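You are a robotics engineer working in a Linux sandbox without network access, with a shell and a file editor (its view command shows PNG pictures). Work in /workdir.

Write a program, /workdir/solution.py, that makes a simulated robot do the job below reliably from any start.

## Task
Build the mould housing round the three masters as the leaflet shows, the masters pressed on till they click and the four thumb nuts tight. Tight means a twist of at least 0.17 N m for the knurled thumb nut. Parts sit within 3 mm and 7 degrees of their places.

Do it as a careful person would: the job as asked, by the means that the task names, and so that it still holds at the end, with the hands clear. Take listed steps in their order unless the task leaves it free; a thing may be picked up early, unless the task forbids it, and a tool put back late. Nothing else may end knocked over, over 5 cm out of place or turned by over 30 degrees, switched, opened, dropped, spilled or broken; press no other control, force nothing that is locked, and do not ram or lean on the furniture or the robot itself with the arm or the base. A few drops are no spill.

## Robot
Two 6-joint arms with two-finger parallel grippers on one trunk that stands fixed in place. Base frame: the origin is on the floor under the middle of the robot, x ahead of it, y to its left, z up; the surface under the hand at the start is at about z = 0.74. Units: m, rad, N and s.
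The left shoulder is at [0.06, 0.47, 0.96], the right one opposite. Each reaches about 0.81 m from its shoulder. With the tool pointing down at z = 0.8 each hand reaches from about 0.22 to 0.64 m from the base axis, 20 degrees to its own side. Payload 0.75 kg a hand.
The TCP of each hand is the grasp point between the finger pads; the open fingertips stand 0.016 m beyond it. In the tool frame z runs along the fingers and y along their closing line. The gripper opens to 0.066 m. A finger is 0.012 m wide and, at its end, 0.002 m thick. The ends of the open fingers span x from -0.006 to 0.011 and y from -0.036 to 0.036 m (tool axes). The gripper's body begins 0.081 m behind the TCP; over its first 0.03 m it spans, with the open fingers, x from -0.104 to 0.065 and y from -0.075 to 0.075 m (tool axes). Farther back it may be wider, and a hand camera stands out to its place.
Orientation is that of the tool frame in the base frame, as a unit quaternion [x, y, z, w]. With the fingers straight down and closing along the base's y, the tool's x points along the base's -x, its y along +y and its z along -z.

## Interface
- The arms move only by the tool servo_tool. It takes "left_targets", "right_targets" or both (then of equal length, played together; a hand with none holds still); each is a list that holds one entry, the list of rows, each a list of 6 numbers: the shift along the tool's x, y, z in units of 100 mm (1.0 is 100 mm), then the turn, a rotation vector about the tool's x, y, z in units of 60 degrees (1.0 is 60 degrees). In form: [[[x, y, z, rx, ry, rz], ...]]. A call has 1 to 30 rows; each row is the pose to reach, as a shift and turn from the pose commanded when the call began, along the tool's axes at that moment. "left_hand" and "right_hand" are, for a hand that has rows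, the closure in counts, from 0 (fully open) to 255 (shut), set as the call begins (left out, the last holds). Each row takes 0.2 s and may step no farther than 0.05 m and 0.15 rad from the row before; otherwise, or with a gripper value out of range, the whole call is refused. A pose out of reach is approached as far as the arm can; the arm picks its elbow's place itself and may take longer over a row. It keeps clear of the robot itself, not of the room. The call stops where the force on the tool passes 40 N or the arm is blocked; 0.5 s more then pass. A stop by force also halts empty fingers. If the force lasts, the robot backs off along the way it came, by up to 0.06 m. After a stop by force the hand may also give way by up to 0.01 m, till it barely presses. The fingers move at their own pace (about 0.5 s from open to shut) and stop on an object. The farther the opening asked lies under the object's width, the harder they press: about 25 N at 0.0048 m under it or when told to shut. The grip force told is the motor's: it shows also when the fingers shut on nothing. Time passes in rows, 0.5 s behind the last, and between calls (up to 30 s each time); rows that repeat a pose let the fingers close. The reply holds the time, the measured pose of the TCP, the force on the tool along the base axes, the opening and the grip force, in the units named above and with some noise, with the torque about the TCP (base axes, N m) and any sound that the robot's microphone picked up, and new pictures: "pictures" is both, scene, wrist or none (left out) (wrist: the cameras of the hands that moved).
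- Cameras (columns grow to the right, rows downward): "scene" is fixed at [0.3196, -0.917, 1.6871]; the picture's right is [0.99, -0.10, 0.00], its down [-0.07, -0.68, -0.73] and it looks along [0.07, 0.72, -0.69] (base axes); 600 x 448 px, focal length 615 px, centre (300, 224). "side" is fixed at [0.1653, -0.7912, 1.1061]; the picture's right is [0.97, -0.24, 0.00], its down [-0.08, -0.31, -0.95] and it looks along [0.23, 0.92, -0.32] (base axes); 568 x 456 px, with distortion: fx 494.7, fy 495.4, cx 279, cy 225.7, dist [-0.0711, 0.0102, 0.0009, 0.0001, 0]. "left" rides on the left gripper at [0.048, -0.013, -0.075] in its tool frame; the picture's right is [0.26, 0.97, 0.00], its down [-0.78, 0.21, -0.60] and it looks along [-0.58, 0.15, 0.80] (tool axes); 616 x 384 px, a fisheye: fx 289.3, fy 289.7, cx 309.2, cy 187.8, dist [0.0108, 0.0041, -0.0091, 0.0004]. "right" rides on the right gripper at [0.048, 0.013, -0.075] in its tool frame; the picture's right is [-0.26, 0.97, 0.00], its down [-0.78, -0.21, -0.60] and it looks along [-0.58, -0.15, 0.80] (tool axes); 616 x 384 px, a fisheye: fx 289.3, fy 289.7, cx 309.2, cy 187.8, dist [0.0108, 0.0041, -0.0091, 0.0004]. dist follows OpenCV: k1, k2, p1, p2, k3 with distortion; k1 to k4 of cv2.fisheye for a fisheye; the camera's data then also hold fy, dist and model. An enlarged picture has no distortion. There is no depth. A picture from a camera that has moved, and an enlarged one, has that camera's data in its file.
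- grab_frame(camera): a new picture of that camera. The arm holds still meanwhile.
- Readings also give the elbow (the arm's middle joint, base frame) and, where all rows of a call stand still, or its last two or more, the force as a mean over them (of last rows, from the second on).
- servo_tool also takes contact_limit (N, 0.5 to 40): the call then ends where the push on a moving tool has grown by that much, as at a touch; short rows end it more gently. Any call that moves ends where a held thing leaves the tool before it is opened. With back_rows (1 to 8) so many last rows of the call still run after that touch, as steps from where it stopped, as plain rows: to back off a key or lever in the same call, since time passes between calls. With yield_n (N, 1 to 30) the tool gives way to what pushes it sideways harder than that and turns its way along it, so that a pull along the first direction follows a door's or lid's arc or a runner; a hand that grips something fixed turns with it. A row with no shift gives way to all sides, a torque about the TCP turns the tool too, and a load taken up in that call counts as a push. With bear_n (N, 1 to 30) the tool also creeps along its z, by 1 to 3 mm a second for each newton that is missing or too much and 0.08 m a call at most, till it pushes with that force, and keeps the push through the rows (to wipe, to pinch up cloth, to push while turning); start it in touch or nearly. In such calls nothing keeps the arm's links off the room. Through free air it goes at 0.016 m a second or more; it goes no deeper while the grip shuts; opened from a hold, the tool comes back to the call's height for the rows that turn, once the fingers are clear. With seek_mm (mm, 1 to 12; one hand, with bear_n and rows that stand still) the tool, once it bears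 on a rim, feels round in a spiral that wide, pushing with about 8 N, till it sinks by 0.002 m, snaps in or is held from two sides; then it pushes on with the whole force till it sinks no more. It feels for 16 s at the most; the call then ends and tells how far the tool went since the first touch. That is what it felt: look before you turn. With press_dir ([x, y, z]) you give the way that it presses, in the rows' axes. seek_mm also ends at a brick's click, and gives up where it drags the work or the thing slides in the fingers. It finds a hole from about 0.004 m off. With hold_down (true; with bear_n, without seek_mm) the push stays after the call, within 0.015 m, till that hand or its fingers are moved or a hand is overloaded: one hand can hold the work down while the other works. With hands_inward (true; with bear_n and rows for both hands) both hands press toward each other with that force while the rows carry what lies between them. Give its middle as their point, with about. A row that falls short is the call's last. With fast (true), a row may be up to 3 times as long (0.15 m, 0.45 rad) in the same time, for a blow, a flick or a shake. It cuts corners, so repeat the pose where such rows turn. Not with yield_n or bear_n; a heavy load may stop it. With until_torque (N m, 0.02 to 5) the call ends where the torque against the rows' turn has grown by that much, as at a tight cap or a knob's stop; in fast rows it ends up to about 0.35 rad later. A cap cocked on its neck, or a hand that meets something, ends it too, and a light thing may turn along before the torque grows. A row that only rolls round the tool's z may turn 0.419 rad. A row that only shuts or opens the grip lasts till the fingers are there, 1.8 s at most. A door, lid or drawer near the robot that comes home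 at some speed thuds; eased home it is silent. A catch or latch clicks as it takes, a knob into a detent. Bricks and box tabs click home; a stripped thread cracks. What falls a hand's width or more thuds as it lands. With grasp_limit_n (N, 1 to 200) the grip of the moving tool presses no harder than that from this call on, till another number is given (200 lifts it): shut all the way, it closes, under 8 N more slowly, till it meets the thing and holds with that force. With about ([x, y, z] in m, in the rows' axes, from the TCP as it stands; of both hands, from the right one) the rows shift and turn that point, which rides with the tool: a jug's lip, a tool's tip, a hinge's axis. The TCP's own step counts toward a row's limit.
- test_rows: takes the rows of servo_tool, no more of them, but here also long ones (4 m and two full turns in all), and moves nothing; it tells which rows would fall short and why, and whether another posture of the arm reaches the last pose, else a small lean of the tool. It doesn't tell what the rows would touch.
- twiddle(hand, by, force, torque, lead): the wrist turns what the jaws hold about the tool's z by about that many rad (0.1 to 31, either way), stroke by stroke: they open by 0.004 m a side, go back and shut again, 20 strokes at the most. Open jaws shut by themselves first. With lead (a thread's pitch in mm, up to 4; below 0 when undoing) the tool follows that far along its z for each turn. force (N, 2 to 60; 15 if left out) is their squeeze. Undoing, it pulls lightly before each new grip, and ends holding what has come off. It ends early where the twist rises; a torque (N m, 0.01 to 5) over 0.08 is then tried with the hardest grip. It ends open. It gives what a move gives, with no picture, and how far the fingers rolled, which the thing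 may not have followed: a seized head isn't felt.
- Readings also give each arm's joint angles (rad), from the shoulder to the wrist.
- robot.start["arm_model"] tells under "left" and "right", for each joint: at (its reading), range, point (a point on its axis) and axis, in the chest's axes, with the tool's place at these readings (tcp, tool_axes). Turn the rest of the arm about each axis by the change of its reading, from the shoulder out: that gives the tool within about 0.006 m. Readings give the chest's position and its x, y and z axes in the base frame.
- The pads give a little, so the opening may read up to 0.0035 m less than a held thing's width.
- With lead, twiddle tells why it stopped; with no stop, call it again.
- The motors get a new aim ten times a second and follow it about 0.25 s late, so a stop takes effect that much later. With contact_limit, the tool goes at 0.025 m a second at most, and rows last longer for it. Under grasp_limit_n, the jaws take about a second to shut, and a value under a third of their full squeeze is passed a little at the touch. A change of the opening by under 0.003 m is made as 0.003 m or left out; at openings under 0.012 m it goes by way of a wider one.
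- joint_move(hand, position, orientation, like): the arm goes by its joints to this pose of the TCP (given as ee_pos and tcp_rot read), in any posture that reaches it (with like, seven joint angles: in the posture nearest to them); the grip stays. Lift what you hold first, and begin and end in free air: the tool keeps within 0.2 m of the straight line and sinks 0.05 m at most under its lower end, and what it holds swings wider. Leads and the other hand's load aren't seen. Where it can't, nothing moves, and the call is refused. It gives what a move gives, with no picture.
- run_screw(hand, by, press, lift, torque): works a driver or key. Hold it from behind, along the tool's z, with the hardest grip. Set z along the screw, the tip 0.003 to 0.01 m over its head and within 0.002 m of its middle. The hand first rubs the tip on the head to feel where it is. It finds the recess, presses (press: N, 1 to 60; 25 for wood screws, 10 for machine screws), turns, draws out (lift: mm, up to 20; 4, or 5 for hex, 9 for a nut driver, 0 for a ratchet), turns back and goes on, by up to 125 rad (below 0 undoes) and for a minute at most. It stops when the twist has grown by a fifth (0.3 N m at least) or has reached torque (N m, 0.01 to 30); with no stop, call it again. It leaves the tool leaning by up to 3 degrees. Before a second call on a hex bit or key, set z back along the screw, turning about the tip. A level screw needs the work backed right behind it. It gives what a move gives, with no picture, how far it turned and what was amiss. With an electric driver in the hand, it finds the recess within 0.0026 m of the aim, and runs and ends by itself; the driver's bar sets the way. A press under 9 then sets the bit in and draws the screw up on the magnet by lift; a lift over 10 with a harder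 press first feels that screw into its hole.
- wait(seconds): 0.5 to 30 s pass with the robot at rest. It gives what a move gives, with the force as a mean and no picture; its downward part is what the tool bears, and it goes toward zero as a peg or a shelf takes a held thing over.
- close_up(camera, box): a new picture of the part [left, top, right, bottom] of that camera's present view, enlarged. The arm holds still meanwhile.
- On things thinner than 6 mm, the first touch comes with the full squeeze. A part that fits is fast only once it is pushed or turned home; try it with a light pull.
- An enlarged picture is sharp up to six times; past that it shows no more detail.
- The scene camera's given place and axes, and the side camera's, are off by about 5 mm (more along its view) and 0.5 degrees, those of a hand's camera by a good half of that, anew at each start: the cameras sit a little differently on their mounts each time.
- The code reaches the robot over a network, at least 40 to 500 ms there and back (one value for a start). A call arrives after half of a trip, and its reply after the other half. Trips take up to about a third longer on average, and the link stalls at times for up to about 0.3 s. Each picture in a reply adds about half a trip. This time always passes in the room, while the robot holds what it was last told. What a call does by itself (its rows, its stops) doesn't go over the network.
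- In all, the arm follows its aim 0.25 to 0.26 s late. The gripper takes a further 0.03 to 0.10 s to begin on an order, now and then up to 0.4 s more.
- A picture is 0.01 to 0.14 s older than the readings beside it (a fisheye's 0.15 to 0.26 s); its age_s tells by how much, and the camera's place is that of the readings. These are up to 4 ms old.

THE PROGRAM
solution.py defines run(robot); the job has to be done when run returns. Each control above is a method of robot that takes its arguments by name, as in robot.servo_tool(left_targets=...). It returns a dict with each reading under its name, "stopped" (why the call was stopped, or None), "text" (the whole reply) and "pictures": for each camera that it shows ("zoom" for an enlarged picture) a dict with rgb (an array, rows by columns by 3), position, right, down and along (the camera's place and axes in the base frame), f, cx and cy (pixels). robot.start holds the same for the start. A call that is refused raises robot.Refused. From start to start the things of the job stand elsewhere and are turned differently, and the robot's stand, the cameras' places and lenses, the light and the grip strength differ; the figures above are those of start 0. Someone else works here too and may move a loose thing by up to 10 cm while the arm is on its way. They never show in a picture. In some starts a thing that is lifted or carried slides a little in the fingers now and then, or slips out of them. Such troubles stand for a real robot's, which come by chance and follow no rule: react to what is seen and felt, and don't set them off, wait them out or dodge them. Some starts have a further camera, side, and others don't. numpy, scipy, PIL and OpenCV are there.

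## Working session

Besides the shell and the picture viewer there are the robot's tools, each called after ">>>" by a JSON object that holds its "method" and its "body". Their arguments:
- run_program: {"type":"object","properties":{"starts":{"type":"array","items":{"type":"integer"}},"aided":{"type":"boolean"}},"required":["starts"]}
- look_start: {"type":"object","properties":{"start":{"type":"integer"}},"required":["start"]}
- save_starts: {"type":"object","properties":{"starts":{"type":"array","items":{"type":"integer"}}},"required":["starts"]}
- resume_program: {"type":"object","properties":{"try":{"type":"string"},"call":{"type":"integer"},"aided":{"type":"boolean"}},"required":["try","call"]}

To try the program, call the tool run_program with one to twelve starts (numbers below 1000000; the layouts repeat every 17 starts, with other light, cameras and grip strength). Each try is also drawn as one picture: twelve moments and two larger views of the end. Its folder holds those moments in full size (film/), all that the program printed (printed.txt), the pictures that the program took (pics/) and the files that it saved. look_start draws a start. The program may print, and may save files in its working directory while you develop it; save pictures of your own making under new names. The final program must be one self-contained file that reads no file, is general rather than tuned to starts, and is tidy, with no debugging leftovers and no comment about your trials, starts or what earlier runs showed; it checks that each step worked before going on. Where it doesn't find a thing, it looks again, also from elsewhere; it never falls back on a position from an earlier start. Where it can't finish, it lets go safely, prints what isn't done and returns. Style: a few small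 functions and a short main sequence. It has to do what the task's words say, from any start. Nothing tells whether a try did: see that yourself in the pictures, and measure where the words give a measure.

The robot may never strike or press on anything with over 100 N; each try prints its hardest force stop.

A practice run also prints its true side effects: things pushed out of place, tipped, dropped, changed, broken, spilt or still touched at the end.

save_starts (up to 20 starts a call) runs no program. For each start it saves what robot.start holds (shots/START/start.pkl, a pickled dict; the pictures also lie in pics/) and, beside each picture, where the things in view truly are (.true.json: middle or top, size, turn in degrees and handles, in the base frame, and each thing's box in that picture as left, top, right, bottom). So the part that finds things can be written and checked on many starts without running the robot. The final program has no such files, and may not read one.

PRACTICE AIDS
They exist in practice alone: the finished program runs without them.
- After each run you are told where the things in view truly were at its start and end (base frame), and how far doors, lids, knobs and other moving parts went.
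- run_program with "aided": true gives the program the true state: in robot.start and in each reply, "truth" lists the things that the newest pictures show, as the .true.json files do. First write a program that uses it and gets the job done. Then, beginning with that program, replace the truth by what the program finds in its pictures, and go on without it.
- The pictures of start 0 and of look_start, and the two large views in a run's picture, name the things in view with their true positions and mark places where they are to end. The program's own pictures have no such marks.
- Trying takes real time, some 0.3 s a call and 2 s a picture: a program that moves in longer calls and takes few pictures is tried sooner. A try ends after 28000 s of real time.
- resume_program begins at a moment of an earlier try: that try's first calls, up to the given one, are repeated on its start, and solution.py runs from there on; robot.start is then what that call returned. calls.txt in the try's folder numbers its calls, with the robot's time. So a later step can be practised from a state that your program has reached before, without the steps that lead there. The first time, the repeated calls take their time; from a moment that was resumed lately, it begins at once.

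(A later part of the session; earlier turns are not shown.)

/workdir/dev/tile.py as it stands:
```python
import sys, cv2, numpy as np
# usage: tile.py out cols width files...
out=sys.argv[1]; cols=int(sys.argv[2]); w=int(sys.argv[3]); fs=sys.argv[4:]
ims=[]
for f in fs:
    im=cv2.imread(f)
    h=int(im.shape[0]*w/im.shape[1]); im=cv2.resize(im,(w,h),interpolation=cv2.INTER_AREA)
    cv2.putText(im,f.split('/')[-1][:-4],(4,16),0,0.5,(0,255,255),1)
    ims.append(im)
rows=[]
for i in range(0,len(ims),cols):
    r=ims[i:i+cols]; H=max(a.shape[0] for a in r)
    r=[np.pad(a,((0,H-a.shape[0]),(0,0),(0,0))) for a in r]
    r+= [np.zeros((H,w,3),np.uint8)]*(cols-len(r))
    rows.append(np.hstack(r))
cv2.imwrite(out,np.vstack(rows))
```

```bash
cd /workdir; for s in 47 54 57 61 67; do echo "##### $s"; sed -n '/slot 12/,$p' runs/032_start$s/log.txt | grep -v "STOCK\|^\[[0-9 ]*\]    [a-z]* *\[" | cut -c1-260 | head -48; done
```

```text
##### 47
[932 1086] === slot 12 nut
[932 1086]  plan nut [ -36. -356.  -16.    0.  161.]  cost 1.5 right angle 15 w 25 cpu 53
[935 1096]    85 nut  fit [ -36.5 -355.3  -15.8    0.3  159.9] sup 0.73 88 change [ 0.2 -0.3  0.7 -0.3 -0.2 -0.7]
[949 1108]    86 nut held fit [ -38.4 -356.5   15.2    0.7  -95.2] sup 0.77 62 change [ 1.5 -0.2 -0.9 -0.  -1.  -0. ]
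[949 1108]    seat right lean 14 [ 45.  -75.   62.1]
[952 1114]    87 nut held fit [ 46.6 -74.6  80.8   1.2  45.1] sup 0.72 63 change [-0.6  0.1  0.5  0.   0.8 -0. ]
[953 1114]    88 byframe [  -0.3   -1.7   48.5    0.2 -179.5] sup 0.59 102
[953 1114]    89 plate [-1.1 -1.3 -0.   0.   0.3] sup 0.76 110
[966 1126]     gate h 4.1 stray 0.55 load -2.1 w 23.8
[988 1145]     end h 0.7 stray 0.89 load -0.5 w 22.2
[989 1145]    90 byframe [  -0.4   -1.    48.5    0.2 -179.9] sup 0.50 96
[989 1145]    91 plate [-1.6 -0.6 -0.   0.  -0.1] sup 0.51 111
[990 1145]    92 nut held fit [ 44.2 -75.7  62.8   1.2  45.5] sup 0.70 62 change [-0.5 -0.  -0.1  0.3  2.1 -0. ]
[995 1150]    93 byframe [   0.3   -0.3   48.5    0.2 -179.8] sup 0.65 78
[995 1150]    94 plate [ 0.  -0.2 -0.   0.   0.3] sup 0.91 32
[996 1150]    95 nut  fit [ 44.5 -75.3  62.5   0.2  45.4] sup 0.62 88 change [-0.9  0.4  0.4  0.   0.2  0.1]
[1001 1162]     hold h 5.3 stray 2.69 load 28.1 w 0.0
[1002 1162]    96 byframe [   0.2   -1.7   48.5    0.2 -179.7] sup 0.54 89
[1002 1162]    97 plate [-0.5 -0.8 -0.   0.   0.3] sup 0.86 29
[1003 1162]    98 nut  fit [ 44.8 -75.5  62.4   0.5  45.4] sup 0.66 88 change [ 0.9 -0.3 -0.1  0.1  0.3  0. ]
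[1009 1169]    99 nut  fit [ 45.2 -75.4  62.7   0.4  45.4] sup 0.71 88 change [ 0.3 -0.2  0.3 -0.1 -0.1  0. ]
[1019 1193]    100 nut  fit [ 44.7 -76.2  62.1   0.3  45.4] sup 0.72 88 change [-0.9 -0.3  0.2 -0.1 -0.1  0. ]
[1026 1214]    101 nut  fit [ 44.5 -76.3  61.2   0.2  45.4] sup 0.72 88 change [-0.2  0.2 -0.   0.1 -0.1  0. ]
[1035 1236]    102 nut  fit [ 44.6 -76.5  60.4   0.2  45.4] sup 0.69 88 change [-0.1 -0.2  0.  -0.  -0.1  0. ]
[1040 1253]    STOP servo_tool stopped in row 7 (left hand): the force on the tool passed its limit at 40 N (the readings are from after the stop); the commanded pose is now the measured one ['stops so far: 1, the hardest at 40 N', 'stopped in row 7 (left hand
[1040 1253] TROUBLE move:1923 < turn:1942 < tighten:1956 < screw_down:1981 < fill:2098 < persist:2137 the right arm was stopped at the nut
[1050 1278] TROUBLE travel:1072 < overview:1139 < take_stock:1490 < persist:2136 the left arm was stopped on its way
[1056 1297] TROUBLE travel:1072 < overview:1139 < take_stock:1490 < persist:2136 the left arm was stopped on its way
[1062 1315] TROUBLE travel:1072 < overview:1139 < take_stock:1490 < persist:2136 the left arm was stopped on its way
[1083 1361] TROUBLE travel:1072 < overview:1139 < take_stock:1490 < persist:2136 the left arm was stopped on its way
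[1083 1361] GAVE UP too many mishaps
##### 54
[890 1090] === slot 12 nut
[890 1090]  plan nut [-127. -329.   -5.    0.  -77.]  cost 2.1 right angle 30 w 25 cpu 74
[894 1101]    75 nut  fit [-127.3 -330.1   -4.1    0.4  -75.9] sup 0.70 89 change [ 1.1 -1.   1.4 -0.1  0.3  0.7]
[907 1113]    76 nut held fit [-127.5 -330.3   29.5    0.8  119.6] sup 0.78 59 change [ 1.  -0.  -0.9 -0.6  0.4  0. ]
[907 1113]    seat right lean 31 [ 45.  -75.   62.1]
[909 1117]    77 nut held fit [ 45.7 -69.7  82.5   0.4  45.1] sup 0.81 59 change [ 1.2 -0.2 -0.7 -0.  -0.2 -0. ]
[910 1117]    78 byframe [ -2.6   1.3  47.6   0.2 180. ] sup 0.65 136
[910 1117]    79 plate [-2.9  1.9 -0.   0.  -0.1] sup 0.77 95
[918 1125]     gate h 4.5 stray 0.28 load -1.7 w 22.7
[943 1146]     end h -0.8 stray 0.84 load 2.2 w 22.0
[944 1146]    80 byframe [ -1.4   1.5  47.6   0.2 179.9] sup 0.50 113
[944 1146]    81 plate [-2.5  2.  -0.   0.  -0.1] sup 0.73 105
[945 1146]    82 nut held fit [ 42.2 -73.6  62.3   0.9  44.9] sup 0.81 57 change [ 0.2  0.3  1.2 -0.4  1.   0. ]
[951 1152]    83 byframe [ -1.7   1.6  47.6   0.2 179.9] sup 0.59 81
[951 1152]    84 plate [-2.3  2.1 -0.   0.  -0.1] sup 0.91 18
[952 1152]    85 nut  fit [ 42.8 -73.2  62.2   0.4  45.2] sup 0.69 88 change [-0.  -0.2  0.1  0.1  0.4  0.3]
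[957 1163]     hold h 4.4 stray 2.45 load 24.5 w 0.0
[958 1163]    86 byframe [ -0.2   1.2  47.6   0.2 179.7] sup 0.63 85
[958 1163]    87 plate [-1.6  2.4 -0.   0.  -0.3] sup 0.82 15
[959 1163]    88 nut  fit [ 43.  -73.   62.2   0.6  45. ] sup 0.73 89 change [-0.1  0.1 -0.1  0.1  0.3  0. ]
[966 1172]    89 nut  fit [ 43.9 -72.8  64.5   0.4  45. ] sup 0.69 94 change [ 0.7 -0.5  2.4  0.1 -0.3 -0. ]
[973 1195]    90 nut  fit [ 44.2 -72.6  63.9   0.3  45. ] sup 0.72 93 change [ 0.3 -0.   0.   0.1 -0.1  0. ]
[982 1221]    91 nut  fit [ 44.6 -72.2  64.3   0.3  45. ] sup 0.70 96 change [ 0.6 -0.   1.2  0.  -0.2  0. ]
[992 1245]    STOP servo_tool stopped in row 1 (right hand): the force on the tool passed its limit at 40 N (the readings are from after the stop); the commanded pose is now the measured one ['stops so far: 1, the hardest at 40 N', 'stopped in row 1 (right han
[992 1245] TROUBLE move:1923 < regrip:1926 < turn:1940 < tighten:1956 < screw_down:1981 < fill:2098 < persist:2137 the right arm was stopped at the nut
[1002 1270] TROUBLE travel:1072 < overview:1139 < take_stock:1490 < persist:2136 the left arm was stopped on its way
[1008 1288] TROUBLE travel:1072 < overview:1139 < take_stock:1490 < persist:2136 the left arm was stopped on its way
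[1014 1307] TROUBLE travel:1072 < overview:1139 < take_stock:1490 < persist:2136 the left arm was stopped on its way
[1020 1325] TROUBLE travel:1072 < overview:1139 < take_stock:1490 < persist:2136 the left arm was stopped on its way
[1020 1325] GAVE UP too many mishaps
##### 57
[811 943] === slot 12 nut
[811 943]  plan nut [-154. -227.   -5.    0.   -3.]  cost 1.4 right angle 15 w 25 cpu 71
[815 954]    69 nut  fit [-153.2 -228.8   -4.4    0.2   -4.9] sup 0.67 88 change [ 0.9 -1.5  1.1 -0.  -0.2 -1.6]
[827 964]    70 nut held fit [-153.5 -226.8   31.4    1.   160.2] sup 0.69 63 change [ 0.6  0.1 -0.6  0.3 -0.6  0. ]
[827 964]    seat right lean 14 [ 45.  -75.   62.1]
[829 968]    71 nut held fit [ 50.4 -74.   84.    1.   45. ] sup 0.74 63 change [ 0.1 -0.1 -0.3 -0.3  0.8 -0. ]
[830 968]    72 byframe [   0.1    0.6   47.4    0.3 -180. ] sup 0.67 100
[830 968]    73 plate [ 0.  -0.1 -0.   0.  -0. ] sup 0.79 124
[850 985]     gate h 2.1 stray 1.26 load -1.1 w 22.5
[859 992]     end h 1.5 stray 0.14 load -2.0 w 22.5
[860 992]    74 byframe [  0.5   0.4  47.4   0.3 179.5] sup 0.54 98
[860 992]    75 plate [-0.6 -0.5 -0.   0.  -0.6] sup 0.53 128
[861 992]    76 nut held fit [ 44.3 -76.2  64.2   5.2  45. ] sup 0.74 61 change [-1.5  0.1  0.7 -0.6  5.5  0. ]
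[865 995]    77 nut held fit [ 43.2 -73.4  81.4   6.3  44.6] sup 0.74 59 change [ 1.5 -0.   0.1 -0.1 -6.8 -0.1]
[866 995]    78 byframe [ -0.4   0.   47.4   0.3 179.5] sup 0.60 104
[866 995]    79 plate [-0.5 -1.3 -0.   0.  -0.6] sup 0.76 127
[872 1000]     gate h 2.2 stray 0.34 load -0.7 w 22.2
[881 1008]     end h 0.4 stray 0.16 load 0.2 w 22.5
[882 1008]    80 byframe [ -2.7  -0.8  47.5   0.3 179.6] sup 0.52 91
[882 1008]    81 plate [-3.5 -1.9  0.   0.  -0.5] sup 0.39 131
[883 1008]    82 nut held fit [ 43.1 -77.8  62.3   0.5  43.9] sup 0.73 60 change [-1.2 -0.1  0.1  0.2  0.2  0. ]
[887 1010]    83 nut held fit [ 46.  -73.8  84.3   0.6  44.5] sup 0.75 60 change [ 0.3 -0.  -0.3 -0.  -0.7 -0. ]
[888 1010]    84 byframe [ -1.3  -1.3  47.4   0.3 179. ] sup 0.73 106
[888 1010]    85 plate [-1.9 -2.6 -0.   0.  -1.3] sup 0.78 127
[896 1017]     gate h 4.1 stray 0.30 load -0.4 w 22.2
[912 1030]     end h 0.1 stray 0.35 load -0.2 w 22.2
[913 1030]    86 byframe [ -2.3  -1.9  47.5   0.3 178.7] sup 0.51 96
[913 1030]    87 plate [-1.6 -3.3 -0.   0.  -1.3] sup 0.55 124
[914 1030]    88 nut held fit [ 41.6 -79.5  62.3   0.7  43.7] sup 0.73 62 change [-0.7  0.   0.4  0.2  1.1  0. ]
[917 1033]    89 byframe [  0.   -1.8  47.4   0.3 178.7] sup 0.75 64
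[917 1033]    90 plate [-1.3 -3.1 -0.   0.  -1.4] sup 0.92 37
[918 1033]    91 nut  fit [ 41.8 -79.2  62.8   0.1  43.4] sup 0.66 88 change [-0.   0.   0.8  0.   0.1 -0.2]
[923 1044]     hold h 4.6 stray 2.85 load 20.7 w 0.0
[924 1044]    92 byframe [ -1.6  -0.6  47.5   0.3 178.7] sup 0.73 69
[924 1044]    93 plate [-1.1 -2.6  0.   0.  -1.3] sup 0.79 36
[925 1044]    94 nut  fit [ 42.1 -78.8  62.5   0.3  43.5] sup 0.68 88 change [-0.1 -0.1 -0.4  0.   0.2  0. ]
[931 1050]    95 nut  fit [ 44.3 -77.5  65.6   0.1  43.5] sup 0.67 88 change [ 2.4 -0.6  3.1 -0.  -0.2 -0. ]
[943 1075]    96 nut  fit [ 46.8 -67.2  65.1   0.1  43.5] sup 0.28 80 change [ 9.   5.7  0.4  0.1 -0.  -0. ]
[943 1075] TROUBLE look:1906 < regrip:1928 < turn:1940 < tighten:1956 < screw_down:1981 < fill:2098 < persist:2137 the nut is not seen on its stud
[979 1141]    97 byframe [  2.2  -0.1  47.5   0.3 179.6] sup 0.58 1236
[979 1141]    98 plate [ 1.2 -1.3  0.   0.  -0.6] sup 0.60 1363
[984 1163]     hold h 4.3 stray 2.72 load 28.1 w 0.0
[985 1163]    99 byframe [  1.4  -0.6  47.5   0.3 179.4] sup 0.69 68
[985 1163]    100 plate [ 0.3 -2.2  0.   0.  -0.7] sup 0.85 29
[986 1163]    101 nut  fit [  44.1  -78.3   62.2    3.2 -171. ] sup 0.54 88 change [ 0.9 -1.  -0.9 -0.  -0.  -0. ]
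[993 1169]    STOP servo_tool stopped in row 2 (left hand): the force on the tool passed its limit at 49 N (the readings are from after the stop); the commanded pose is now the measured one ['stops so far: 1, the hardest at 49 N', 'stopped in row 2 (left hand)
[993 1169] TROUBLE move:1923 < regrip:1926 < turn:1940 < tighten:1956 < screw_down:1981 < fill:2098 < persist:2137 the right arm was stopped at the nut
[1018 1221] TROUBLE travel:1072 < overview:1139 < take_stock:1490 < persist:2136 the left arm was stopped on its way
##### 61
[948 1437] === slot 12 nut
[948 1437]  plan nut [-177.  -89.   -6.    0.    1.]  cost 4.4 left angle 40 w 25 cpu 77
[950 1443]    89 nut  fit [-177.7  -89.1   -5.3    0.2    0.6] sup 0.60 72 change [-1.1 -0.6  0.2  0.2  0.   0. ]
[962 1457]    90 nut held fit [-177.7  -89.5   29.3    0.7  165.8] sup 0.62 61 change [-0.6 -0.   0.1  0.2  0.7 -0. ]
[962 1457]    seat left lean 39 [ 45.  -75.   62.1]
[964 1460]    91 nut held fit [ 17.3 -62.2  80.9   0.9 150.3] sup 0.72 61 change [ 0.1 -0.   0.2  0.  -0.5 -0. ]
[965 1460]    92 byframe [  1.6  -1.7  47.8   0.3 180. ] sup 0.84 64
[965 1460]    93 plate [ 0.1 -0.5 -0.   0.  -0.1] sup 0.70 77
[972 1470]     gate h 4.4 stray 0.39 load 1.9 w 22.0
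[980 1479]     end h 0.7 stray 0.40 load 1.7 w 22.0
[981 1479]    94 byframe [   1.9   -6.2   47.8    0.3 -179.7] sup 0.32 48
[981 1479]    95 plate [ 1.8 -3.6 -0.   0.  -0.1] sup 0.45 78
[982 1479]    96 nut held fit [ 45.1 -75.9  63.3   1.1 149.8] sup 0.70 63 change [ 0.3 -0.   0.5  0.  -1.   0.1]
[990 1488]    97 byframe [  1.8  -2.1  47.8   0.3 179.9] sup 0.80 41
[990 1488]    98 plate [ 0.6 -0.9 -0.   0.  -0.1] sup 0.00 0
[991 1488]    99 nut  fit [ 45.3 -76.2  63.1   0.1 149.9] sup 0.65 72 change [ 0.   0.2  1.   0.1  0.  -0. ]
[998 1513]     hold h 3.8 stray 1.53 load 23.6 w 0.0
[999 1513]    100 byframe [   2.7    0.4   47.8    0.3 -178.9] sup 0.65 113
[999 1513]    101 plate [ 1.4  1.6 -0.   0.   1.1] sup 0.00 0
[1000 1513]    102 nut  fit [ 44.9 -76.9  62.5   0.3 151.1] sup 0.67 95 change [ 0.6  5.  -0.6  0.2 -0.1 -0. ]
[1000 1513] TROUBLE arrive:1912 < screw_down:1980 < fill:2098 < persist:2137 the nut is beside its stud
[1036 1593]    103 byframe [  -0.2    0.5   47.9    0.3 -179.8] sup 0.67 1382
[1036 1593]    104 plate [ 0.7 -0.6  0.   0.  -0. ] sup 0.75 1266
[1040 1612]     hold h 3.7 stray 0.77 load 21.0 w 0.0
[1041 1612]    105 byframe [  -0.3    0.2   47.9    0.3 -179.3] sup 0.66 121
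[1041 1612]    106 plate [-1.6  1.3  0.   0.   0.7] sup 0.00 0
[1042 1612]    107 nut  fit [ 45.5 -76.1  62.    1.1   1.8] sup 0.62 94 change [-0.4 -0.6  0.3 -0.2  0.3 -0. ]
[1047 1619]    108 nut  fit [ 45.9 -74.8  61.6   0.6   1.8] sup 0.53 101 change [ 0.4  1.3 -0.4 -0.4  0.3  0. ]
[1054 1633] TROUBLE turn:1944 < tighten:1956 < screw_down:1981 < fill:2098 < persist:2137 the right hand has lost the nut
[1090 1711]    109 byframe [  -0.9    1.3   47.9    0.3 -179.5] sup 0.67 1394
[1090 1711]    110 plate [-0.1  0.2  0.   0.   0.2] sup 0.74 1272
[1094 1730]     hold h 2.1 stray 1.04 load 23.5 w 0.0
[1095 1730]    111 byframe [  -0.9    0.9   47.9    0.3 -179. ] sup 0.66 118
[1095 1730]    112 plate [-2.2  2.   0.   0.   1.1] sup 0.00 0
[1096 1730]    113 nut  fit [ 45.5 -75.3  61.8   0.8   3.9] sup 0.61 93 change [-0.5 -0.6  0.1 -0.1  0.3 -0. ]
[1102 1738]    114 nut  fit [ 45.6 -74.   61.6   0.3   3.9] sup 0.52 100 change [ 0.2  1.3 -0.2 -0.3  0.4 -0. ]
[1135 1799]    115 nut  fit [ 45.1 -72.5  61.    0.2   3.9] sup 0.55 100 change [-0.3  1.5  0.2 -0.1  0.1  0. ]
[1165 1858]    116 nut  fit [ 46.1 -70.9  60.4   0.1   3.9] sup 0.53 100 change [ 1.1  1.6  0.2 -0.1  0.1 -0. ]
[1181 1882]    STOP servo_tool stopped in row 3 (right hand): the force on the tool passed its limit at 40 N (the readings are from after the stop); the commanded pose is now the measured one ['stops so far: 1, the hardest at 40 N', 'stopped in row 3 (right ha
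[1181 1882] TROUBLE move:1923 < turn:1942 < tighten:1956 < screw_down:1981 < fill:2098 < persist:2137 the right arm was stopped at the nut
[1205 1938] TROUBLE travel:1072 < overview:1139 < take_stock:1490 < persist:2136 the left arm was stopped on its way
[1211 1957] TROUBLE travel:1072 < overview:1139 < take_stock:1490 < persist:2136 the left arm was stopped on its way
[1211 1957] GAVE UP too many mishaps
##### 67
[1065 1572] === slot 12 nut
[1065 1572]  plan nut [-163.  306.   -5.    0.   95.]  cost 3.6 left angle 40 w 25 cpu 92
[1068 1581]    92 nut  fit [-163.5  303.8   -5.     1.1   95.5] sup 0.73 89 change [-2.   1.   0.5  0.9  0.7  1. ]
[1078 1592]    93 nut held fit [-162.6  303.6   29.     0.7   51.1] sup 0.75 70 change [-0.  -0.1 -0.3  0.2 -0.4  0. ]
[1078 1592]    seat left lean 39 [ 45.  -75.   62.1]
[1081 1599]    94 nut held fit [ 42.9 -73.6  80.9   0.4 -45.2] sup 0.76 69 change [ 0.1  0.  -0.1  0.1 -0.2  0. ]
[1082 1599]    95 byframe [  -0.1    1.    48.3    0.2 -180. ] sup 0.67 96
[1082 1599]    96 plate [0.1 1.3 0.  0.  0.2] sup 0.73 71
[1093 1612]     gate h 1.8 stray 0.63 load 2.5 w 22.2
[1098 1618]     end h 1.7 stray 1.52 load 2.6 w 22.2
[1099 1618]    97 byframe [   2.9   -1.1   48.3    0.2 -178.9] sup 0.57 104
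[1099 1618]    98 plate [ 2.  -0.4 -0.   0.   1.1] sup 0.28 74
[1100 1618]    99 nut held fit [ 46.4 -74.9  63.7   1.  -44.6] sup 0.62 73 change [-0.3 -0.1 -0.4  0.6  1.4 -0. ]
[1107 1626]    100 nut held fit [ 47.2 -75.9  81.5   0.3 -44.3] sup 0.70 72 change [ 0.7  0.  -0.2 -0.1 -0.4  0. ]
[1108 1626]    101 byframe [   2.2   -0.5   48.3    0.2 -179. ] sup 0.69 94
[1108 1626]    102 plate [ 1.8 -2.  -0.   0.   0.9] sup 0.75 70
[1121 1641]     gate h 1.6 stray 0.61 load 3.3 w 22.2
[1129 1649]     end h 1.5 stray 2.00 load 0.4 w 22.2
[1130 1649]    103 byframe [   4.4   -3.4   48.3    0.2 -178.6] sup 0.56 103
[1130 1649]    104 plate [ 3.2 -2.8 -0.   0.   1.3] sup 0.28 74
[1131 1649]    105 nut held fit [ 48.4 -77.1  63.5   0.8 -44.1] sup 0.61 73 change [-1.2  0.  -0.   0.3  1.4 -0. ]
[1137 1656]    106 nut held fit [ 49.1 -77.7  81.    1.3 -43.7] sup 0.70 72 change [ 0.5  0.  -0.1 -0.2 -1.6  0. ]
[1138 1656]    107 byframe [   1.7   -1.7   48.3    0.2 -179.4] sup 0.72 90
[1138 1656]    108 plate [ 1.  -3.  -0.   0.   0.5] sup 0.74 70
[1147 1667]     gate h 3.4 stray 0.40 load 2.0 w 22.2
[1154 1674]     end h 2.9 stray 1.26 load 1.9 w 22.2
[1155 1674]    109 byframe [   1.3   -1.5   48.3    0.2 -179.5] sup 0.59 98
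[1155 1674]    110 plate [-0.1 -1.9 -0.   0.   0.3] sup 0.45 68
[1156 1674]    111 nut held fit [ 46.9 -78.8  65.1   0.7 -44.6] sup 0.62 71 change [-0.5 -0.   0.2  0.3 -0.1  0. ]
[1163 1682]    112 nut held fit [ 43.2 -77.8  82.7   0.4 -45. ] sup 0.72 71 change [ 0.8 -0.  -0.3  0.4 -0.5  0. ]
[1164 1682]    113 byframe [  1.9  -3.5  48.3   0.2 179.8] sup 0.70 96
[1164 1682]    114 plate [ 1.  -2.9 -0.   0.  -0.2] sup 0.72 71
[1177 1697]     gate h 2.8 stray 0.71 load 2.3 w 22.2
[1187 1708]     end h 2.7 stray 0.39 load 1.8 w 22.2
[1188 1708]    115 byframe [  1.7  -3.4  48.3   0.2 179.8] sup 0.54 101
[1188 1708]    116 plate [ 0.9 -2.8 -0.   0.  -0.1] sup 0.42 74
[1189 1708]    117 nut held fit [ 45.8 -76.5  65.1   0.2 -45.2] sup 0.63 71 change [-0.7  0.   0.3  0.4  0.2 -0. ]
[1194 1714]    118 nut held fit [ 44.8 -78.5  80.8   0.5 -45.3] sup 0.71 70 change [ 1.1  0.1 -0.4  0.2  0.  -0. ]
[1195 1714]    119 byframe [  1.5  -5.1  48.3   0.2 178.6] sup 0.70 96
[1195 1714]    120 plate [ 1.7 -4.2 -0.   0.  -1.2] sup 0.70 71
[1207 1728]     gate h 1.7 stray 0.66 load 4.5 w 22.5
[1223 1744]     end h 1.9 stray 0.58 load -0.1 w 22.5
[1224 1744]    121 byframe [  2.8  -7.1  48.3   0.2 179.6] sup 0.54 104
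[1224 1744]    122 plate [ 1.9 -6.5 -0.   0.  -0.4] sup 0.32 74
[1225 1744]    123 nut held fit [ 44.1 -79.5  63.9   1.  -46.1] sup 0.64 72 change [-0.6 -0.  -0.3  0.9  1.2 -0. ]
[1232 1752]    124 nut held fit [ 47.4 -81.7  83.5   1.8 -45.3] sup 0.70 70 change [ 0.6  0.  -0.1 -0.  -1.8  0.1]
[1233 1752]    125 byframe [  4.1  -5.6  48.3   0.2 178.9] sup 0.22 91
[1233 1752]    126 plate [-0.4 -5.4 -0.   0.  -0.6] sup 0.29 70
```

```bash
cd /workdir && f(){ awk -v a=$2 -v b=$3 '{n=substr($1,2)+0; if(n>=a&&n<=b) print}' runs/032_start$1/steps.txt | cut -c1-150; }; echo 47; f 47 1001 1041 | grep -v " r dz"; echo 54; f 54 957 993; echo 57; f 57 923 944; f 57 984 995
```

```text
47
[1009]     regrip h -1.5 stray 2.01 load 0.7 w 38.2
[1011]    turn 125 at 125 [ 0.2 -0.1 -1.5 -0.1  0.4 -0.2] Mv 0.16 w 23.4 ff 33 F [ -8.1 -12.   -0.5] hold 26
[1012]     regrip h -2.5 stray 2.71 load 0.6 w 38.6
[1014]    turn 250 at 125 [ 0.5 -0.4 -2.2  0.1  0.3 -0.1] Mv 0.13 w 22.2 ff 33 F [ -8.3 -12.4   0.7] hold 28
[1015]     regrip h -2.1 stray 2.50 load 0.0 w 38.2
[1017]    turn 375 at 125 [ 1.  -0.6 -1.5  0.2  0.2 -0.4] Mv 0.13 w 22.2 ff 33 F [ -8.  -12.5  -0.5] hold 28
[1019]     regrip h -2.9 stray 1.76 load 0.3 w 38.2
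[1020]    turn 500 at 125 [ 0.3  0.5 -2.3  0.1  0.1 -0. ] Mv 0.15 w 23.0 ff 33 F [-2.4 -6.4 -0.5] hold 27
[1021]     regrip h -1.7 stray 1.17 load 0.6 w 38.2
[1022]    turn 625 at 125 [ 0.4  0.8 -1.6 -0.2  0.2  0. ] Mv 0.12 w 23.8 ff 33 F [-10.  -13.8  -0.8] hold 27
[1023]     regrip h -0.7 stray 1.04 load 1.0 w 37.8
[1024]    turn 750 at 125 [-0.2  0.9 -0.5 -0.   0.4 -0.4] Mv 0.12 w 23.8 ff 33 F [-11.1 -12.7   1.5] hold 27
[1026]     regrip h -1.3 stray 2.76 load -0.1 w 37.8
[1029]    turn 875 at 125 [-1.1  1.3 -3.4  0.3  0.4 -0.1] Mv 0.14 w 22.2 ff 33 F [ -8.4 -12.8   1.1] hold 27
[1030]     regrip h -0.1 stray 1.01 load 0.3 w 38.2
[1031]    turn 1000 at 125 [ 0.2  0.8 -0.1  0.2  0.3  0. ] Mv 0.14 w 22.2 ff 33 F [-10.  -13.2  -1. ] hold 27
[1032]     regrip h 0.9 stray 1.21 load 0.6 w 38.2
[1033]    turn 1125 at 125 [ 0.3  0.5  1.6  0.1 -0.  -0.1] Mv 0.16 w 23.0 ff 33 F [ -9.2 -12.3  -0.7] hold 27
[1035]     regrip h 0.5 stray 1.42 load 1.0 w 38.2
[1036]    turn 1250 at 125 [ 0.7  0.7  0.8  0.1  0.2 -0. ] Mv 0.15 w 23.8 ff 33 F [ -8.5 -13.1   0.5] hold 26
[1037]     regrip h 0.7 stray 1.09 load 0.9 w 37.8
[1038]    turn 1375 at 125 [-0.   1.   1.2 -0.   0.1 -0.2] Mv 0.13 w 23.8 ff 32 F [ -9.3 -12.2   0.2] hold 27
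[1039]     regrip h 1.3 stray 1.44 load 0.2 w 37.4
54
[961] r dz -4.0 h 6.3 miss [-1.1  1.8] rot [-0.3 -0.1  0.4] load 1.9 w 38.1
[962] r dz -4.0 h 3.2 miss [-1.1  2.2] rot [-0.1 -0.   0.3] load 2.8 w 38.1
[963] r dz -2.7 h 2.4 miss [0.9 2. ] rot [ 0.1 -0.4 -0.1] load 3.0 w 38.1
[964] r dz -1.9 h -0.4 miss [0.1 1. ] rot [-0.  -0.3 -0.2] load 2.0 w 38.1
[966]     regrip h -2.5 stray 1.57 load 0.5 w 38.1
[967]    turn 105 at 105 [ 1.5  1.6  0.2  0.6 -0.7  0.4] Mv 0.17 w 22.0 ff 33 F [-5.8 -9.2 -0.3] hold 26
[968]     regrip h -2.4 stray 1.53 load 0.8 w 38.1
[969]    turn 210 at 105 [ 0.3  0.6 -0.5  0.5 -0.2  0.6] Mv 0.18 w 23.4 ff 32 F [-7.4 -9.4 -0.6] hold 27
[970]     regrip h -0.5 stray 0.55 load 0.7 w 37.4
[971]    turn 315 at 105 [ 2.3  2.9  3.9  1.  -0.7  0.3] Mv 0.22 w 23.8 ff 33 F [-4.6 -8.1  0.4] hold 26
[973]     regrip h -0.9 stray 1.91 load 1.2 w 37.8
[974]    turn 420 at 105 [ 1.7  0.6 -0.7  0.4 -0.5 -0.1] Mv 0.10 w 22.4 ff 32 F [-5.6 -8.7  0. ] hold 27
[975]     regrip h -2.8 stray 3.89 load 1.9 w 38.1
[976] r dz 0.0 h -3.8 miss [0.5 0.7] rot [-0.  -0.4  0.1] load 0.8 w 38.1
[977]    turn 525 at 105 [ 0.5  2.7 -0.4  0.5 -0.4  0.7] Mv 0.19 w 22.0 ff 33 F [-6.  -7.9  0.6] hold 26
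[978]     regrip h -2.5 stray 2.37 load 1.6 w 38.1
[979] r dz 0.0 h -1.3 miss [0.1 0.7] rot [ 0.1 -0.6  0.6] load 1.1 w 38.1
[980]    turn 630 at 105 [ 3.   2.   1.6  0.8 -0.7  0.6] Mv 0.19 w 22.4 ff 33 F [-5.1 -7.2  0.4] hold 27
[982]     regrip h -3.8 stray 3.24 load 1.2 w 38.1
[983] r dz 8.0 h 1.5 miss [-1.3  0.6] rot [-0.  -0.4  0.5] load 0.0 w 38.1
[984]    turn 735 at 105 [ 4.   5.1 10.3  1.2 -1.6  0.7] Mv 0.23 w 23.4 ff 33 F [-3.3 -5.7  4.2] hold 26
[985]     regrip h -3.5 stray 3.11 load 0.4 w 38.5
[986] r dz 8.0 h 0.2 miss [-1.   0.1] rot [-0.2  0.1  0.4] load 0.7 w 38.5
[987]    turn 840 at 105 [ 1.3  2.2  0.2  0.4 -0.6  0.5] Mv 0.20 w 23.8 ff 32 F [-4.  -7.7  1.8] hold 27
[988]     regrip h -6.0 stray 2.97 load 1.4 w 37.8
[989] r dz 8.0 h 5.4 miss [-0.2  1. ] rot [-0.1 -0.1  0.6] load 0.2 w 37.8
[990] r dz -3.0 h -9.3 miss [-1.5 -0.9] rot [-0.5  0.6  0.2] load 0.9 w 37.8
[991]    turn 945 at 105 [ 0.5  4.7  2.7  1.  -0.8  0.2] Mv 0.29 w 23.4 ff 33 F [-11.6 -17.6  -1. ] hold 30
57
[927] r dz -4.0 h 6.6 miss [ 0.1 -0.2] rot [-0.1 -0.1 -0.1] load 2.2 w 38.4
[928] r dz -4.0 h 2.9 miss [ 0.1 -0.3] rot [-0.1 -0.1 -0.1] load 1.9 w 38.4
[929] r dz -2.4 h -2.4 miss [-0.3 -0.9] rot [-0.4  0.2 -0.1] load 3.1 w 38.4
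[931]     regrip h -6.7 stray 3.27 load -0.4 w 38.4
[932] r dz 8.0 h 1.5 miss [-1.6  1.2] rot [-0.  -0.3  0.3] load 0.5 w 38.4
[933] r dz 0.0 h -0.1 miss [-1.4  1.1] rot [ 0.  -0.4  0.2] load 0.3 w 38.4
[934]    turn 138 at 138 [ 6.7  1.9 10.7  1.1 -1.4 -0.2] Mv 0.06 w 22.2 ff 29 F [-2.6 -6.9  3.2] hold 23
[935]     regrip h -1.8 stray 2.78 load 1.0 w 38.1
[936] r dz 0.0 h 0.9 miss [0.4 2.2] rot [ 0.  -0.2  0.3] load 1.6 w 38.1
[937] r dz 0.0 h -12.0 miss [-0.7 -1.1] rot [-0.9  0.4 -0.2] load -2.3 w 38.1
[938]    turn 275 at 138 [-0.4  2.  -3.5  0.2  0.3  0.4] Mv 0.17 w 22.2 ff 28 F [ -7.1 -12.1   0. ] hold 21
[939]     regrip h 1.1 stray 2.91 load 0.1 w 38.1
[940] r dz 0.0 h 3.1 miss [0.1 1.6] rot [-0.2 -0.6  0.6] load -0.2 w 38.1
[941]    turn 412 at 138 [ 3.3  1.4  6.9  0.4 -0.9  0.2] Mv 0.14 w 21.9 ff 28 F [ -6.8 -10.    1. ] hold 23
[988] r dz -4.0 h 10.3 miss [-0.5  0.6] rot [ 0.  -0.5  0.1] load 2.2 w 38.1
[989] r dz -4.0 h 7.5 miss [0.1 1.3] rot [ 0.2 -0.5  0.2] load 2.3 w 38.1
[990] r dz -4.0 h 2.9 miss [-0.3  0.8] rot [-0.  -0.3  0. ] load 1.9 w 38.1
[991] r dz -2.4 h 1.2 miss [-0.2  1. ] rot [-0.  -0.3  0. ] load 2.5 w 38.1
[992] r dz -1.2 h -0.2 miss [-0.2  0.7] rot [ 0.  -0.3  0. ] load 2.2 w 38.1
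```

```bash
cd /workdir && ls runs/032_start47/film; python3 dev/tile.py out/t.jpg 4 400 runs/032_start47/s09[89].jpg runs/032_start47/s10[12].jpg runs/032_start54/s08[89].jpg runs/032_start54/s09[01].jpg runs/032_start57/s09[456].jpg runs/032_start57/s101.jpg
```

```text
00_0s.png
01_43s.png
02_83s.png
03_165s.png
04_235s.png
05_329s.png
06_453s.png
07_628s.png
08_817s.png
09_1006s.png
10_1177s.png
11_1372s.png
```

View /workdir/out/t.jpg

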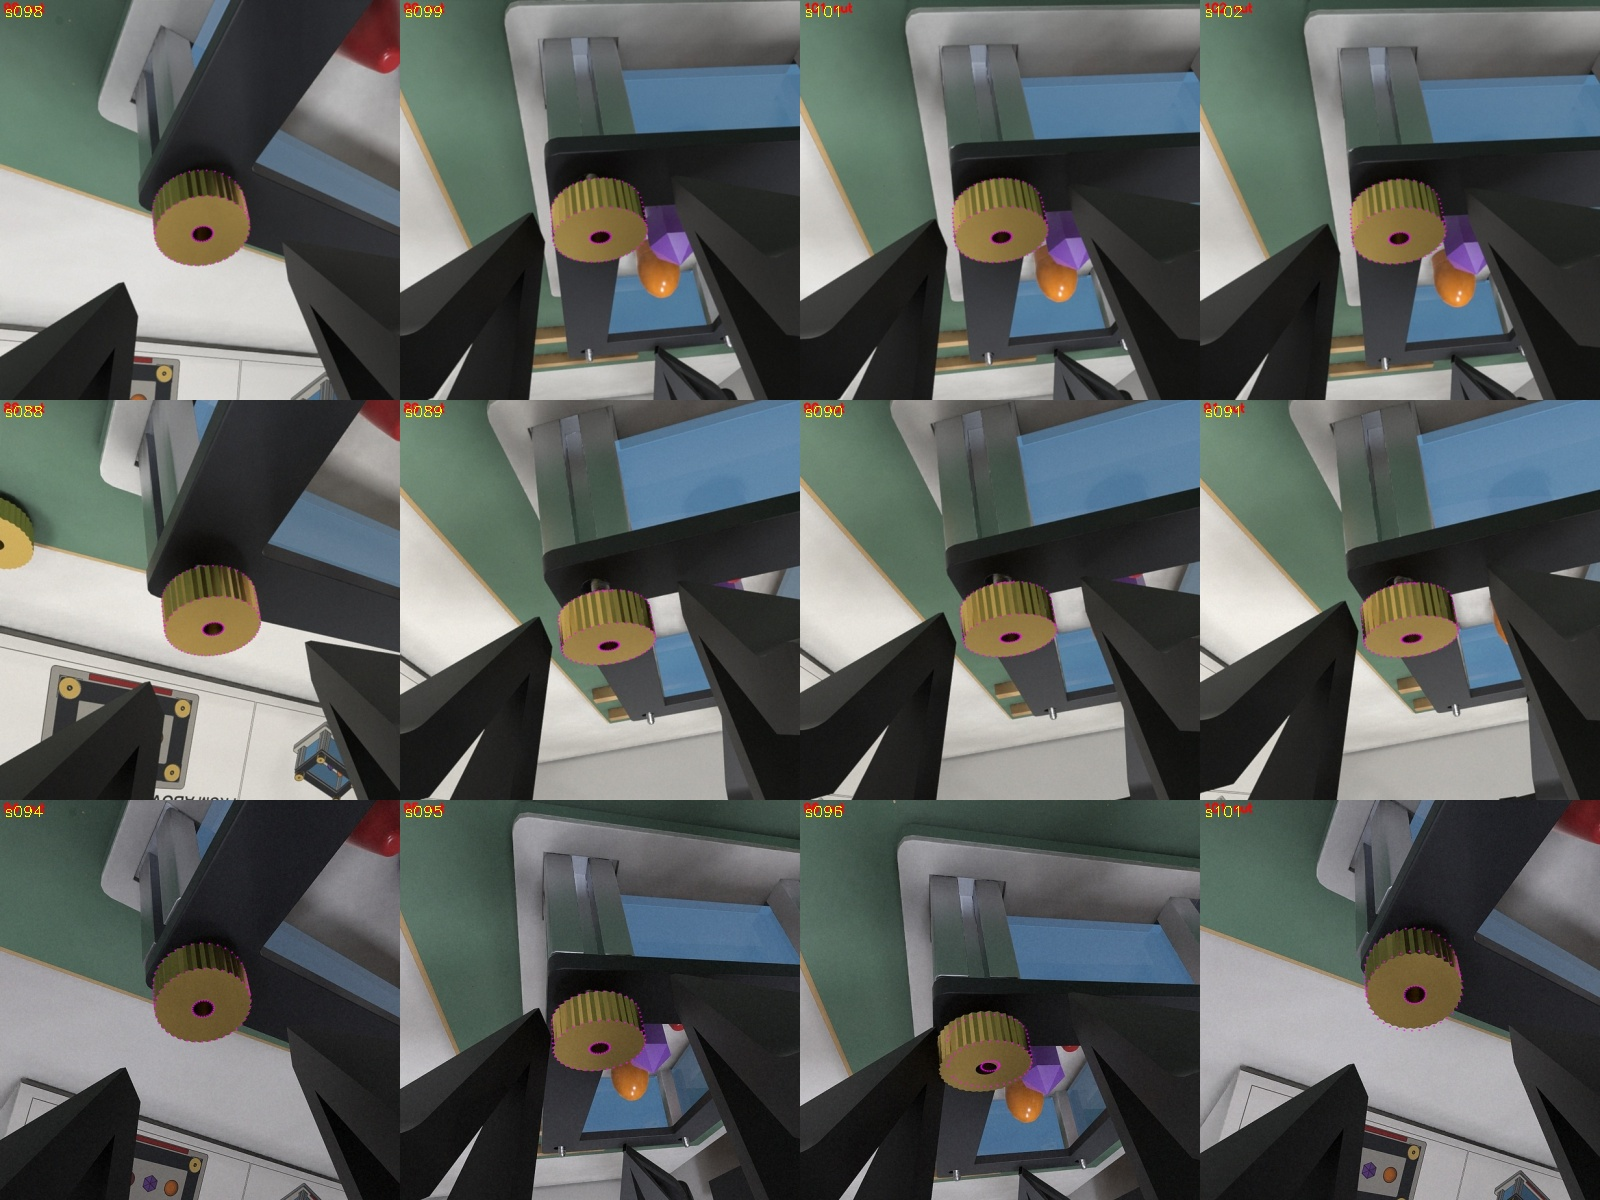

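```bash
cd /workdir && grep -h "TIGHT" runs/03[02]*/log.txt | sed 's/.*: //' | awk '{print $(NF-5),$(NF-4),$(NF-2),$NF}' | sort -k4,4n -k3,3n | tr '\n' ';'; echo; for s in 46 48 51 56; do echo "##### $s"; grep -n "TROUBLE\|=== slot 1[2-5]\|TIGHT\|STOP\|hold h\|missing" runs/032_start$s/log.txt | sed 's/TIGHT idle.*turned/TIGHT/' | cut -c1-210; done
```

```text
2211 right 167 0;2214 right 167 0;2257 right 167 0;2259 left 167 0;2266 left 167 0;2275 left 167 0;2282 left 167 0;2293 left 167 0;2295 left 167 0;2311 left 167 0;2316 left 167 0;2318 left 167 0;2338 left 167 0;2426 left 167 0;2449 left 167 0;2462 left 167 0;2233 right 112 25;2214 right 120 25;2222 right 125 25;2224 right 125 25;2146 right 128 25;2155 right 128 25;2164 right 128 25;2164 right 128 25;2192 right 132 25;2264 left 135 25;2283 right 140 25;2370 right 95 35;2308 right 100 35;2336 right 102 35;2204 right 105 35;2344 right 107 35;2572 right 52 48;2714 right 52 48;
##### 46
1:[12 24] TROUBLE find_plate:1107 < get_ready:1994 < persist:2137 the base plate is not found
2:[26 53] TROUBLE find_plate:1107 < get_ready:1994 < persist:2137 the base plate is not found
3:[100 202] STOCK 12 views; missing [] cpu 45
159:[840 1063] TROUBLE route:1066 < travel:1071 < bring:1712 < insert:1781 < carry:2059 < seat:2074 < fill:2091 < persist:2137 no clear way for the right arm
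163:[897 1152] STOCK 12 views; missing [] cpu 77
204:[1122 1416] === slot 12 nut
209:[1136 1433]    STOP servo_tool stopped in row 5 (left hand): the held thing left the tool; the commanded pose is now the measured one ['stopped in row 5 (left hand): the held thing left the tool; the comman
210:[1136 1433] TROUBLE travel:1072 < bring:1712 < insert:1781 < carry:2059 < seat:2074 < fill:2091 < persist:2137 the left arm was stopped on its way
213:[1170 1496] STOCK 12 views; missing [] cpu 92
238:[1248 1590]     hold h 4.3 stray 1.75 load 24.5 w 0.0
250:[1324 1787]    TIGHT 2344 right span 107 lean 35
252:[1329 1794] === slot 13 nut
257:[1346 1823]    STOP servo_tool stopped in row 6 (left hand): the held thing left the tool; the commanded pose is now the measured one ['stopped in row 6 (left hand): the held thing left the tool; the comman
258:[1346 1823] TROUBLE travel:1072 < bring:1712 < insert:1781 < carry:2059 < seat:2074 < fill:2091 < persist:2137 the left arm was stopped on its way
261:[1380 1887] STOCK 12 views; missing [] cpu 104
323:[1598 2094] TROUBLE travel:1072 < bring:1712 < insert:1781 < carry:2059 < seat:2074 < fill:2091 < persist:2137 the left arm was stopped on its way
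328:[1650 2178] STOCK 12 views; missing [] cpu 114
401:[1922 2442]     hold h 4.0 stray 4.11 load 21.1 w 0.0
406:[1930 2449] TROUBLE look:1906 < regrip:1928 < turn:1940 < tighten:1956 < screw_down:1981 < fill:2098 < persist:2137 the nut is not seen on its stud
##### 48
1:[70 142] STOCK 12 views; missing [] cpu 26
47:[318 417] TROUBLE insert:1796 < carry:2059 < seat:2074 < fill:2091 < persist:2137 the egg does not go in
51:[373 506] STOCK 12 views; missing [] cpu 45
186:[1035 1249] TROUBLE route:1066 < travel:1071 < bring:1712 < insert:1781 < carry:2059 < seat:2074 < fill:2091 < persist:2137 no clear way for the left arm
190:[1088 1341] STOCK 12 views; missing [] cpu 72
208:[1197 1455] TROUBLE route:1066 < travel:1071 < bring:1712 < insert:1781 < carry:2059 < seat:2074 < fill:2091 < persist:2137 no clear way for the left arm
212:[1248 1540] STOCK 12 views; missing [] cpu 82
230:[1377 1676] TROUBLE route:1066 < travel:1071 < bring:1712 < insert:1781 < carry:2059 < seat:2074 < fill:2091 < persist:2137 no clear way for the left arm
234:[1431 1762] STOCK 12 views; missing [] cpu 91
297:[1832 2200] === slot 12 nut
313:[1876 2259]     hold h 3.3 stray 0.86 load 21.7 w 0.0
323:[1958 2466]    TIGHT 2308 right span 100 lean 35
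325:[1963 2473] === slot 13 nut
347:[2036 2577]     hold h 5.5 stray 1.00 load 20.1 w 0.0
358:[2110 2698]    TIGHT 2295 left span 167 lean 0
360:[2115 2705] === slot 14 nut
376:[2166 2764] TROUBLE track_plate:1647 < look_at_slot:1652 < insert:1782 < carry:2059 < seat:2074 < fill:2091 < persist:2137 the base plate is not where it was
381:[2221 2858] STOCK 12 views; missing [] cpu 118
446:[2465 3089] TROUBLE seat:2083 < fill:2091 < persist:2137 the nut is not seen in its place
449:[2505 3180] STOCK 15 views; missing [] cpu 140
479:[2602 3282]    STOP servo_tool stopped in row 1 (right hand): the held thing left the tool; the commanded pose is now the measured one ['stopped in row 1 (right hand): the held thing left the tool; the comm
480:[2602 3282] TROUBLE command:1542 < step:1551 < step:2223 < climb:1598 < insert:1795 < carry:2059 < seat:2074 < fill:2091 < persist:2137 the right arm was stopped
##### 51
1:[70 121] STOCK 12 views; missing [] cpu 25
175:[891 982] === slot 12 nut
215:[1017 1094]     hold h 4.6 stray 2.54 load 27.6 w 0.0
225:[1073 1222]    TIGHT 2146 right span 128 lean 25
227:[1078 1228] === slot 13 nut
259:[1168 1318] TROUBLE track_plate:1647 < look_at_slot:1652 < insert:1782 < carry:2059 < seat:2074 < fill:2091 < persist:2137 the base plate is not where it was
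260:[1177 1332]    STOP servo_tool stopped in row 16 (left hand): the force on the tool passed its limit at 49 N (the readings are from after the stop); the commanded pose is now the measured one ['stops so far
263:[1211 1391] TROUBLE track_plate:1647 < take_stock:1493 < persist:2136 the base plate is not where it was
266:[1241 1444] TROUBLE track_plate:1647 < take_stock:1493 < persist:2136 the base plate is not where it was
269:[1271 1497] TROUBLE track_plate:1647 < take_stock:1493 < persist:2136 the base plate is not where it was
272:[1301 1549] TROUBLE track_plate:1647 < take_stock:1493 < persist:2136 the base plate is not where it was
##### 56
1:[107 189] STOCK 30 views; missing [('nut', 1)] cpu 43
56:[287 372] TROUBLE sight_lying:1632 < pick:1684 < carry:2055 < seat:2074 < fill:2091 < persist:2137 the cone is not where it was
58:[363 523] STOCK 30 views; missing [('nut', 1)] cpu 78
81:[469 622] TROUBLE seat:2083 < fill:2091 < persist:2137 the cone is not seen in its place
83:[545 772] STOCK 30 views; missing [('nut', 1)] cpu 109
162:[980 1225] TROUBLE route:1066 < travel:1071 < bring:1712 < insert:1781 < carry:2059 < seat:2074 < fill:2091 < persist:2137 no clear way for the left arm
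165:[1066 1379] STOCK 30 views; missing [('nut', 1)] cpu 144
196:[1229 1545] === slot 12 nut
212:[1300 1620]     hold h 4.9 stray 3.79 load 23.4 w 0.0
222:[1363 1756]    TIGHT 2155 right span 128 lean 25
224:[1368 1762] === slot 13 nut
285:[1611 1963]    STOP servo_tool stopped in row 1 (left hand): the held thing left the tool; the commanded pose is now the measured one ['stopped in row 1 (left hand): the held thing left the tool; the comman
286:[1611 1963] TROUBLE command:1542 < step:1551 < step:2223 < climb:1598 < insert:1795 < carry:2059 < seat:2074 < fill:2091 < persist:2137 the left arm was stopped
289:[1682 2081] STOCK 30 views; missing [('nut', 1)] cpu 173
291:[1687 2097]     hold h 3.4 stray 3.12 load 21.6 w 0.0
302:[1743 2194]    TIGHT 2259 left span 167 lean 0
304:[1748 2200] === slot 14 nut
320:[1796 2263]     hold h 4.4 stray 2.23 load 26.4 w 0.0
331:[1855 2361]    TIGHT 2257 right span 167 lean 0
333:[1860 2368] === slot 15 nut
334:[1860 2368] TROUBLE seat:2070 < fill:2091 < persist:2137 no nut is found
337:[1934 2492] STOCK 30 views; missing [('nut', 1)] cpu 196
339:[1934 2492] TROUBLE seat:2070 < fill:2091 < persist:2137 no nut is found
342:[2005 2613] STOCK 30 views; missing [('nut', 1)] cpu 217
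344:[2005 2613] TROUBLE seat:2070 < fill:2091 < persist:2137 no nut is found
```

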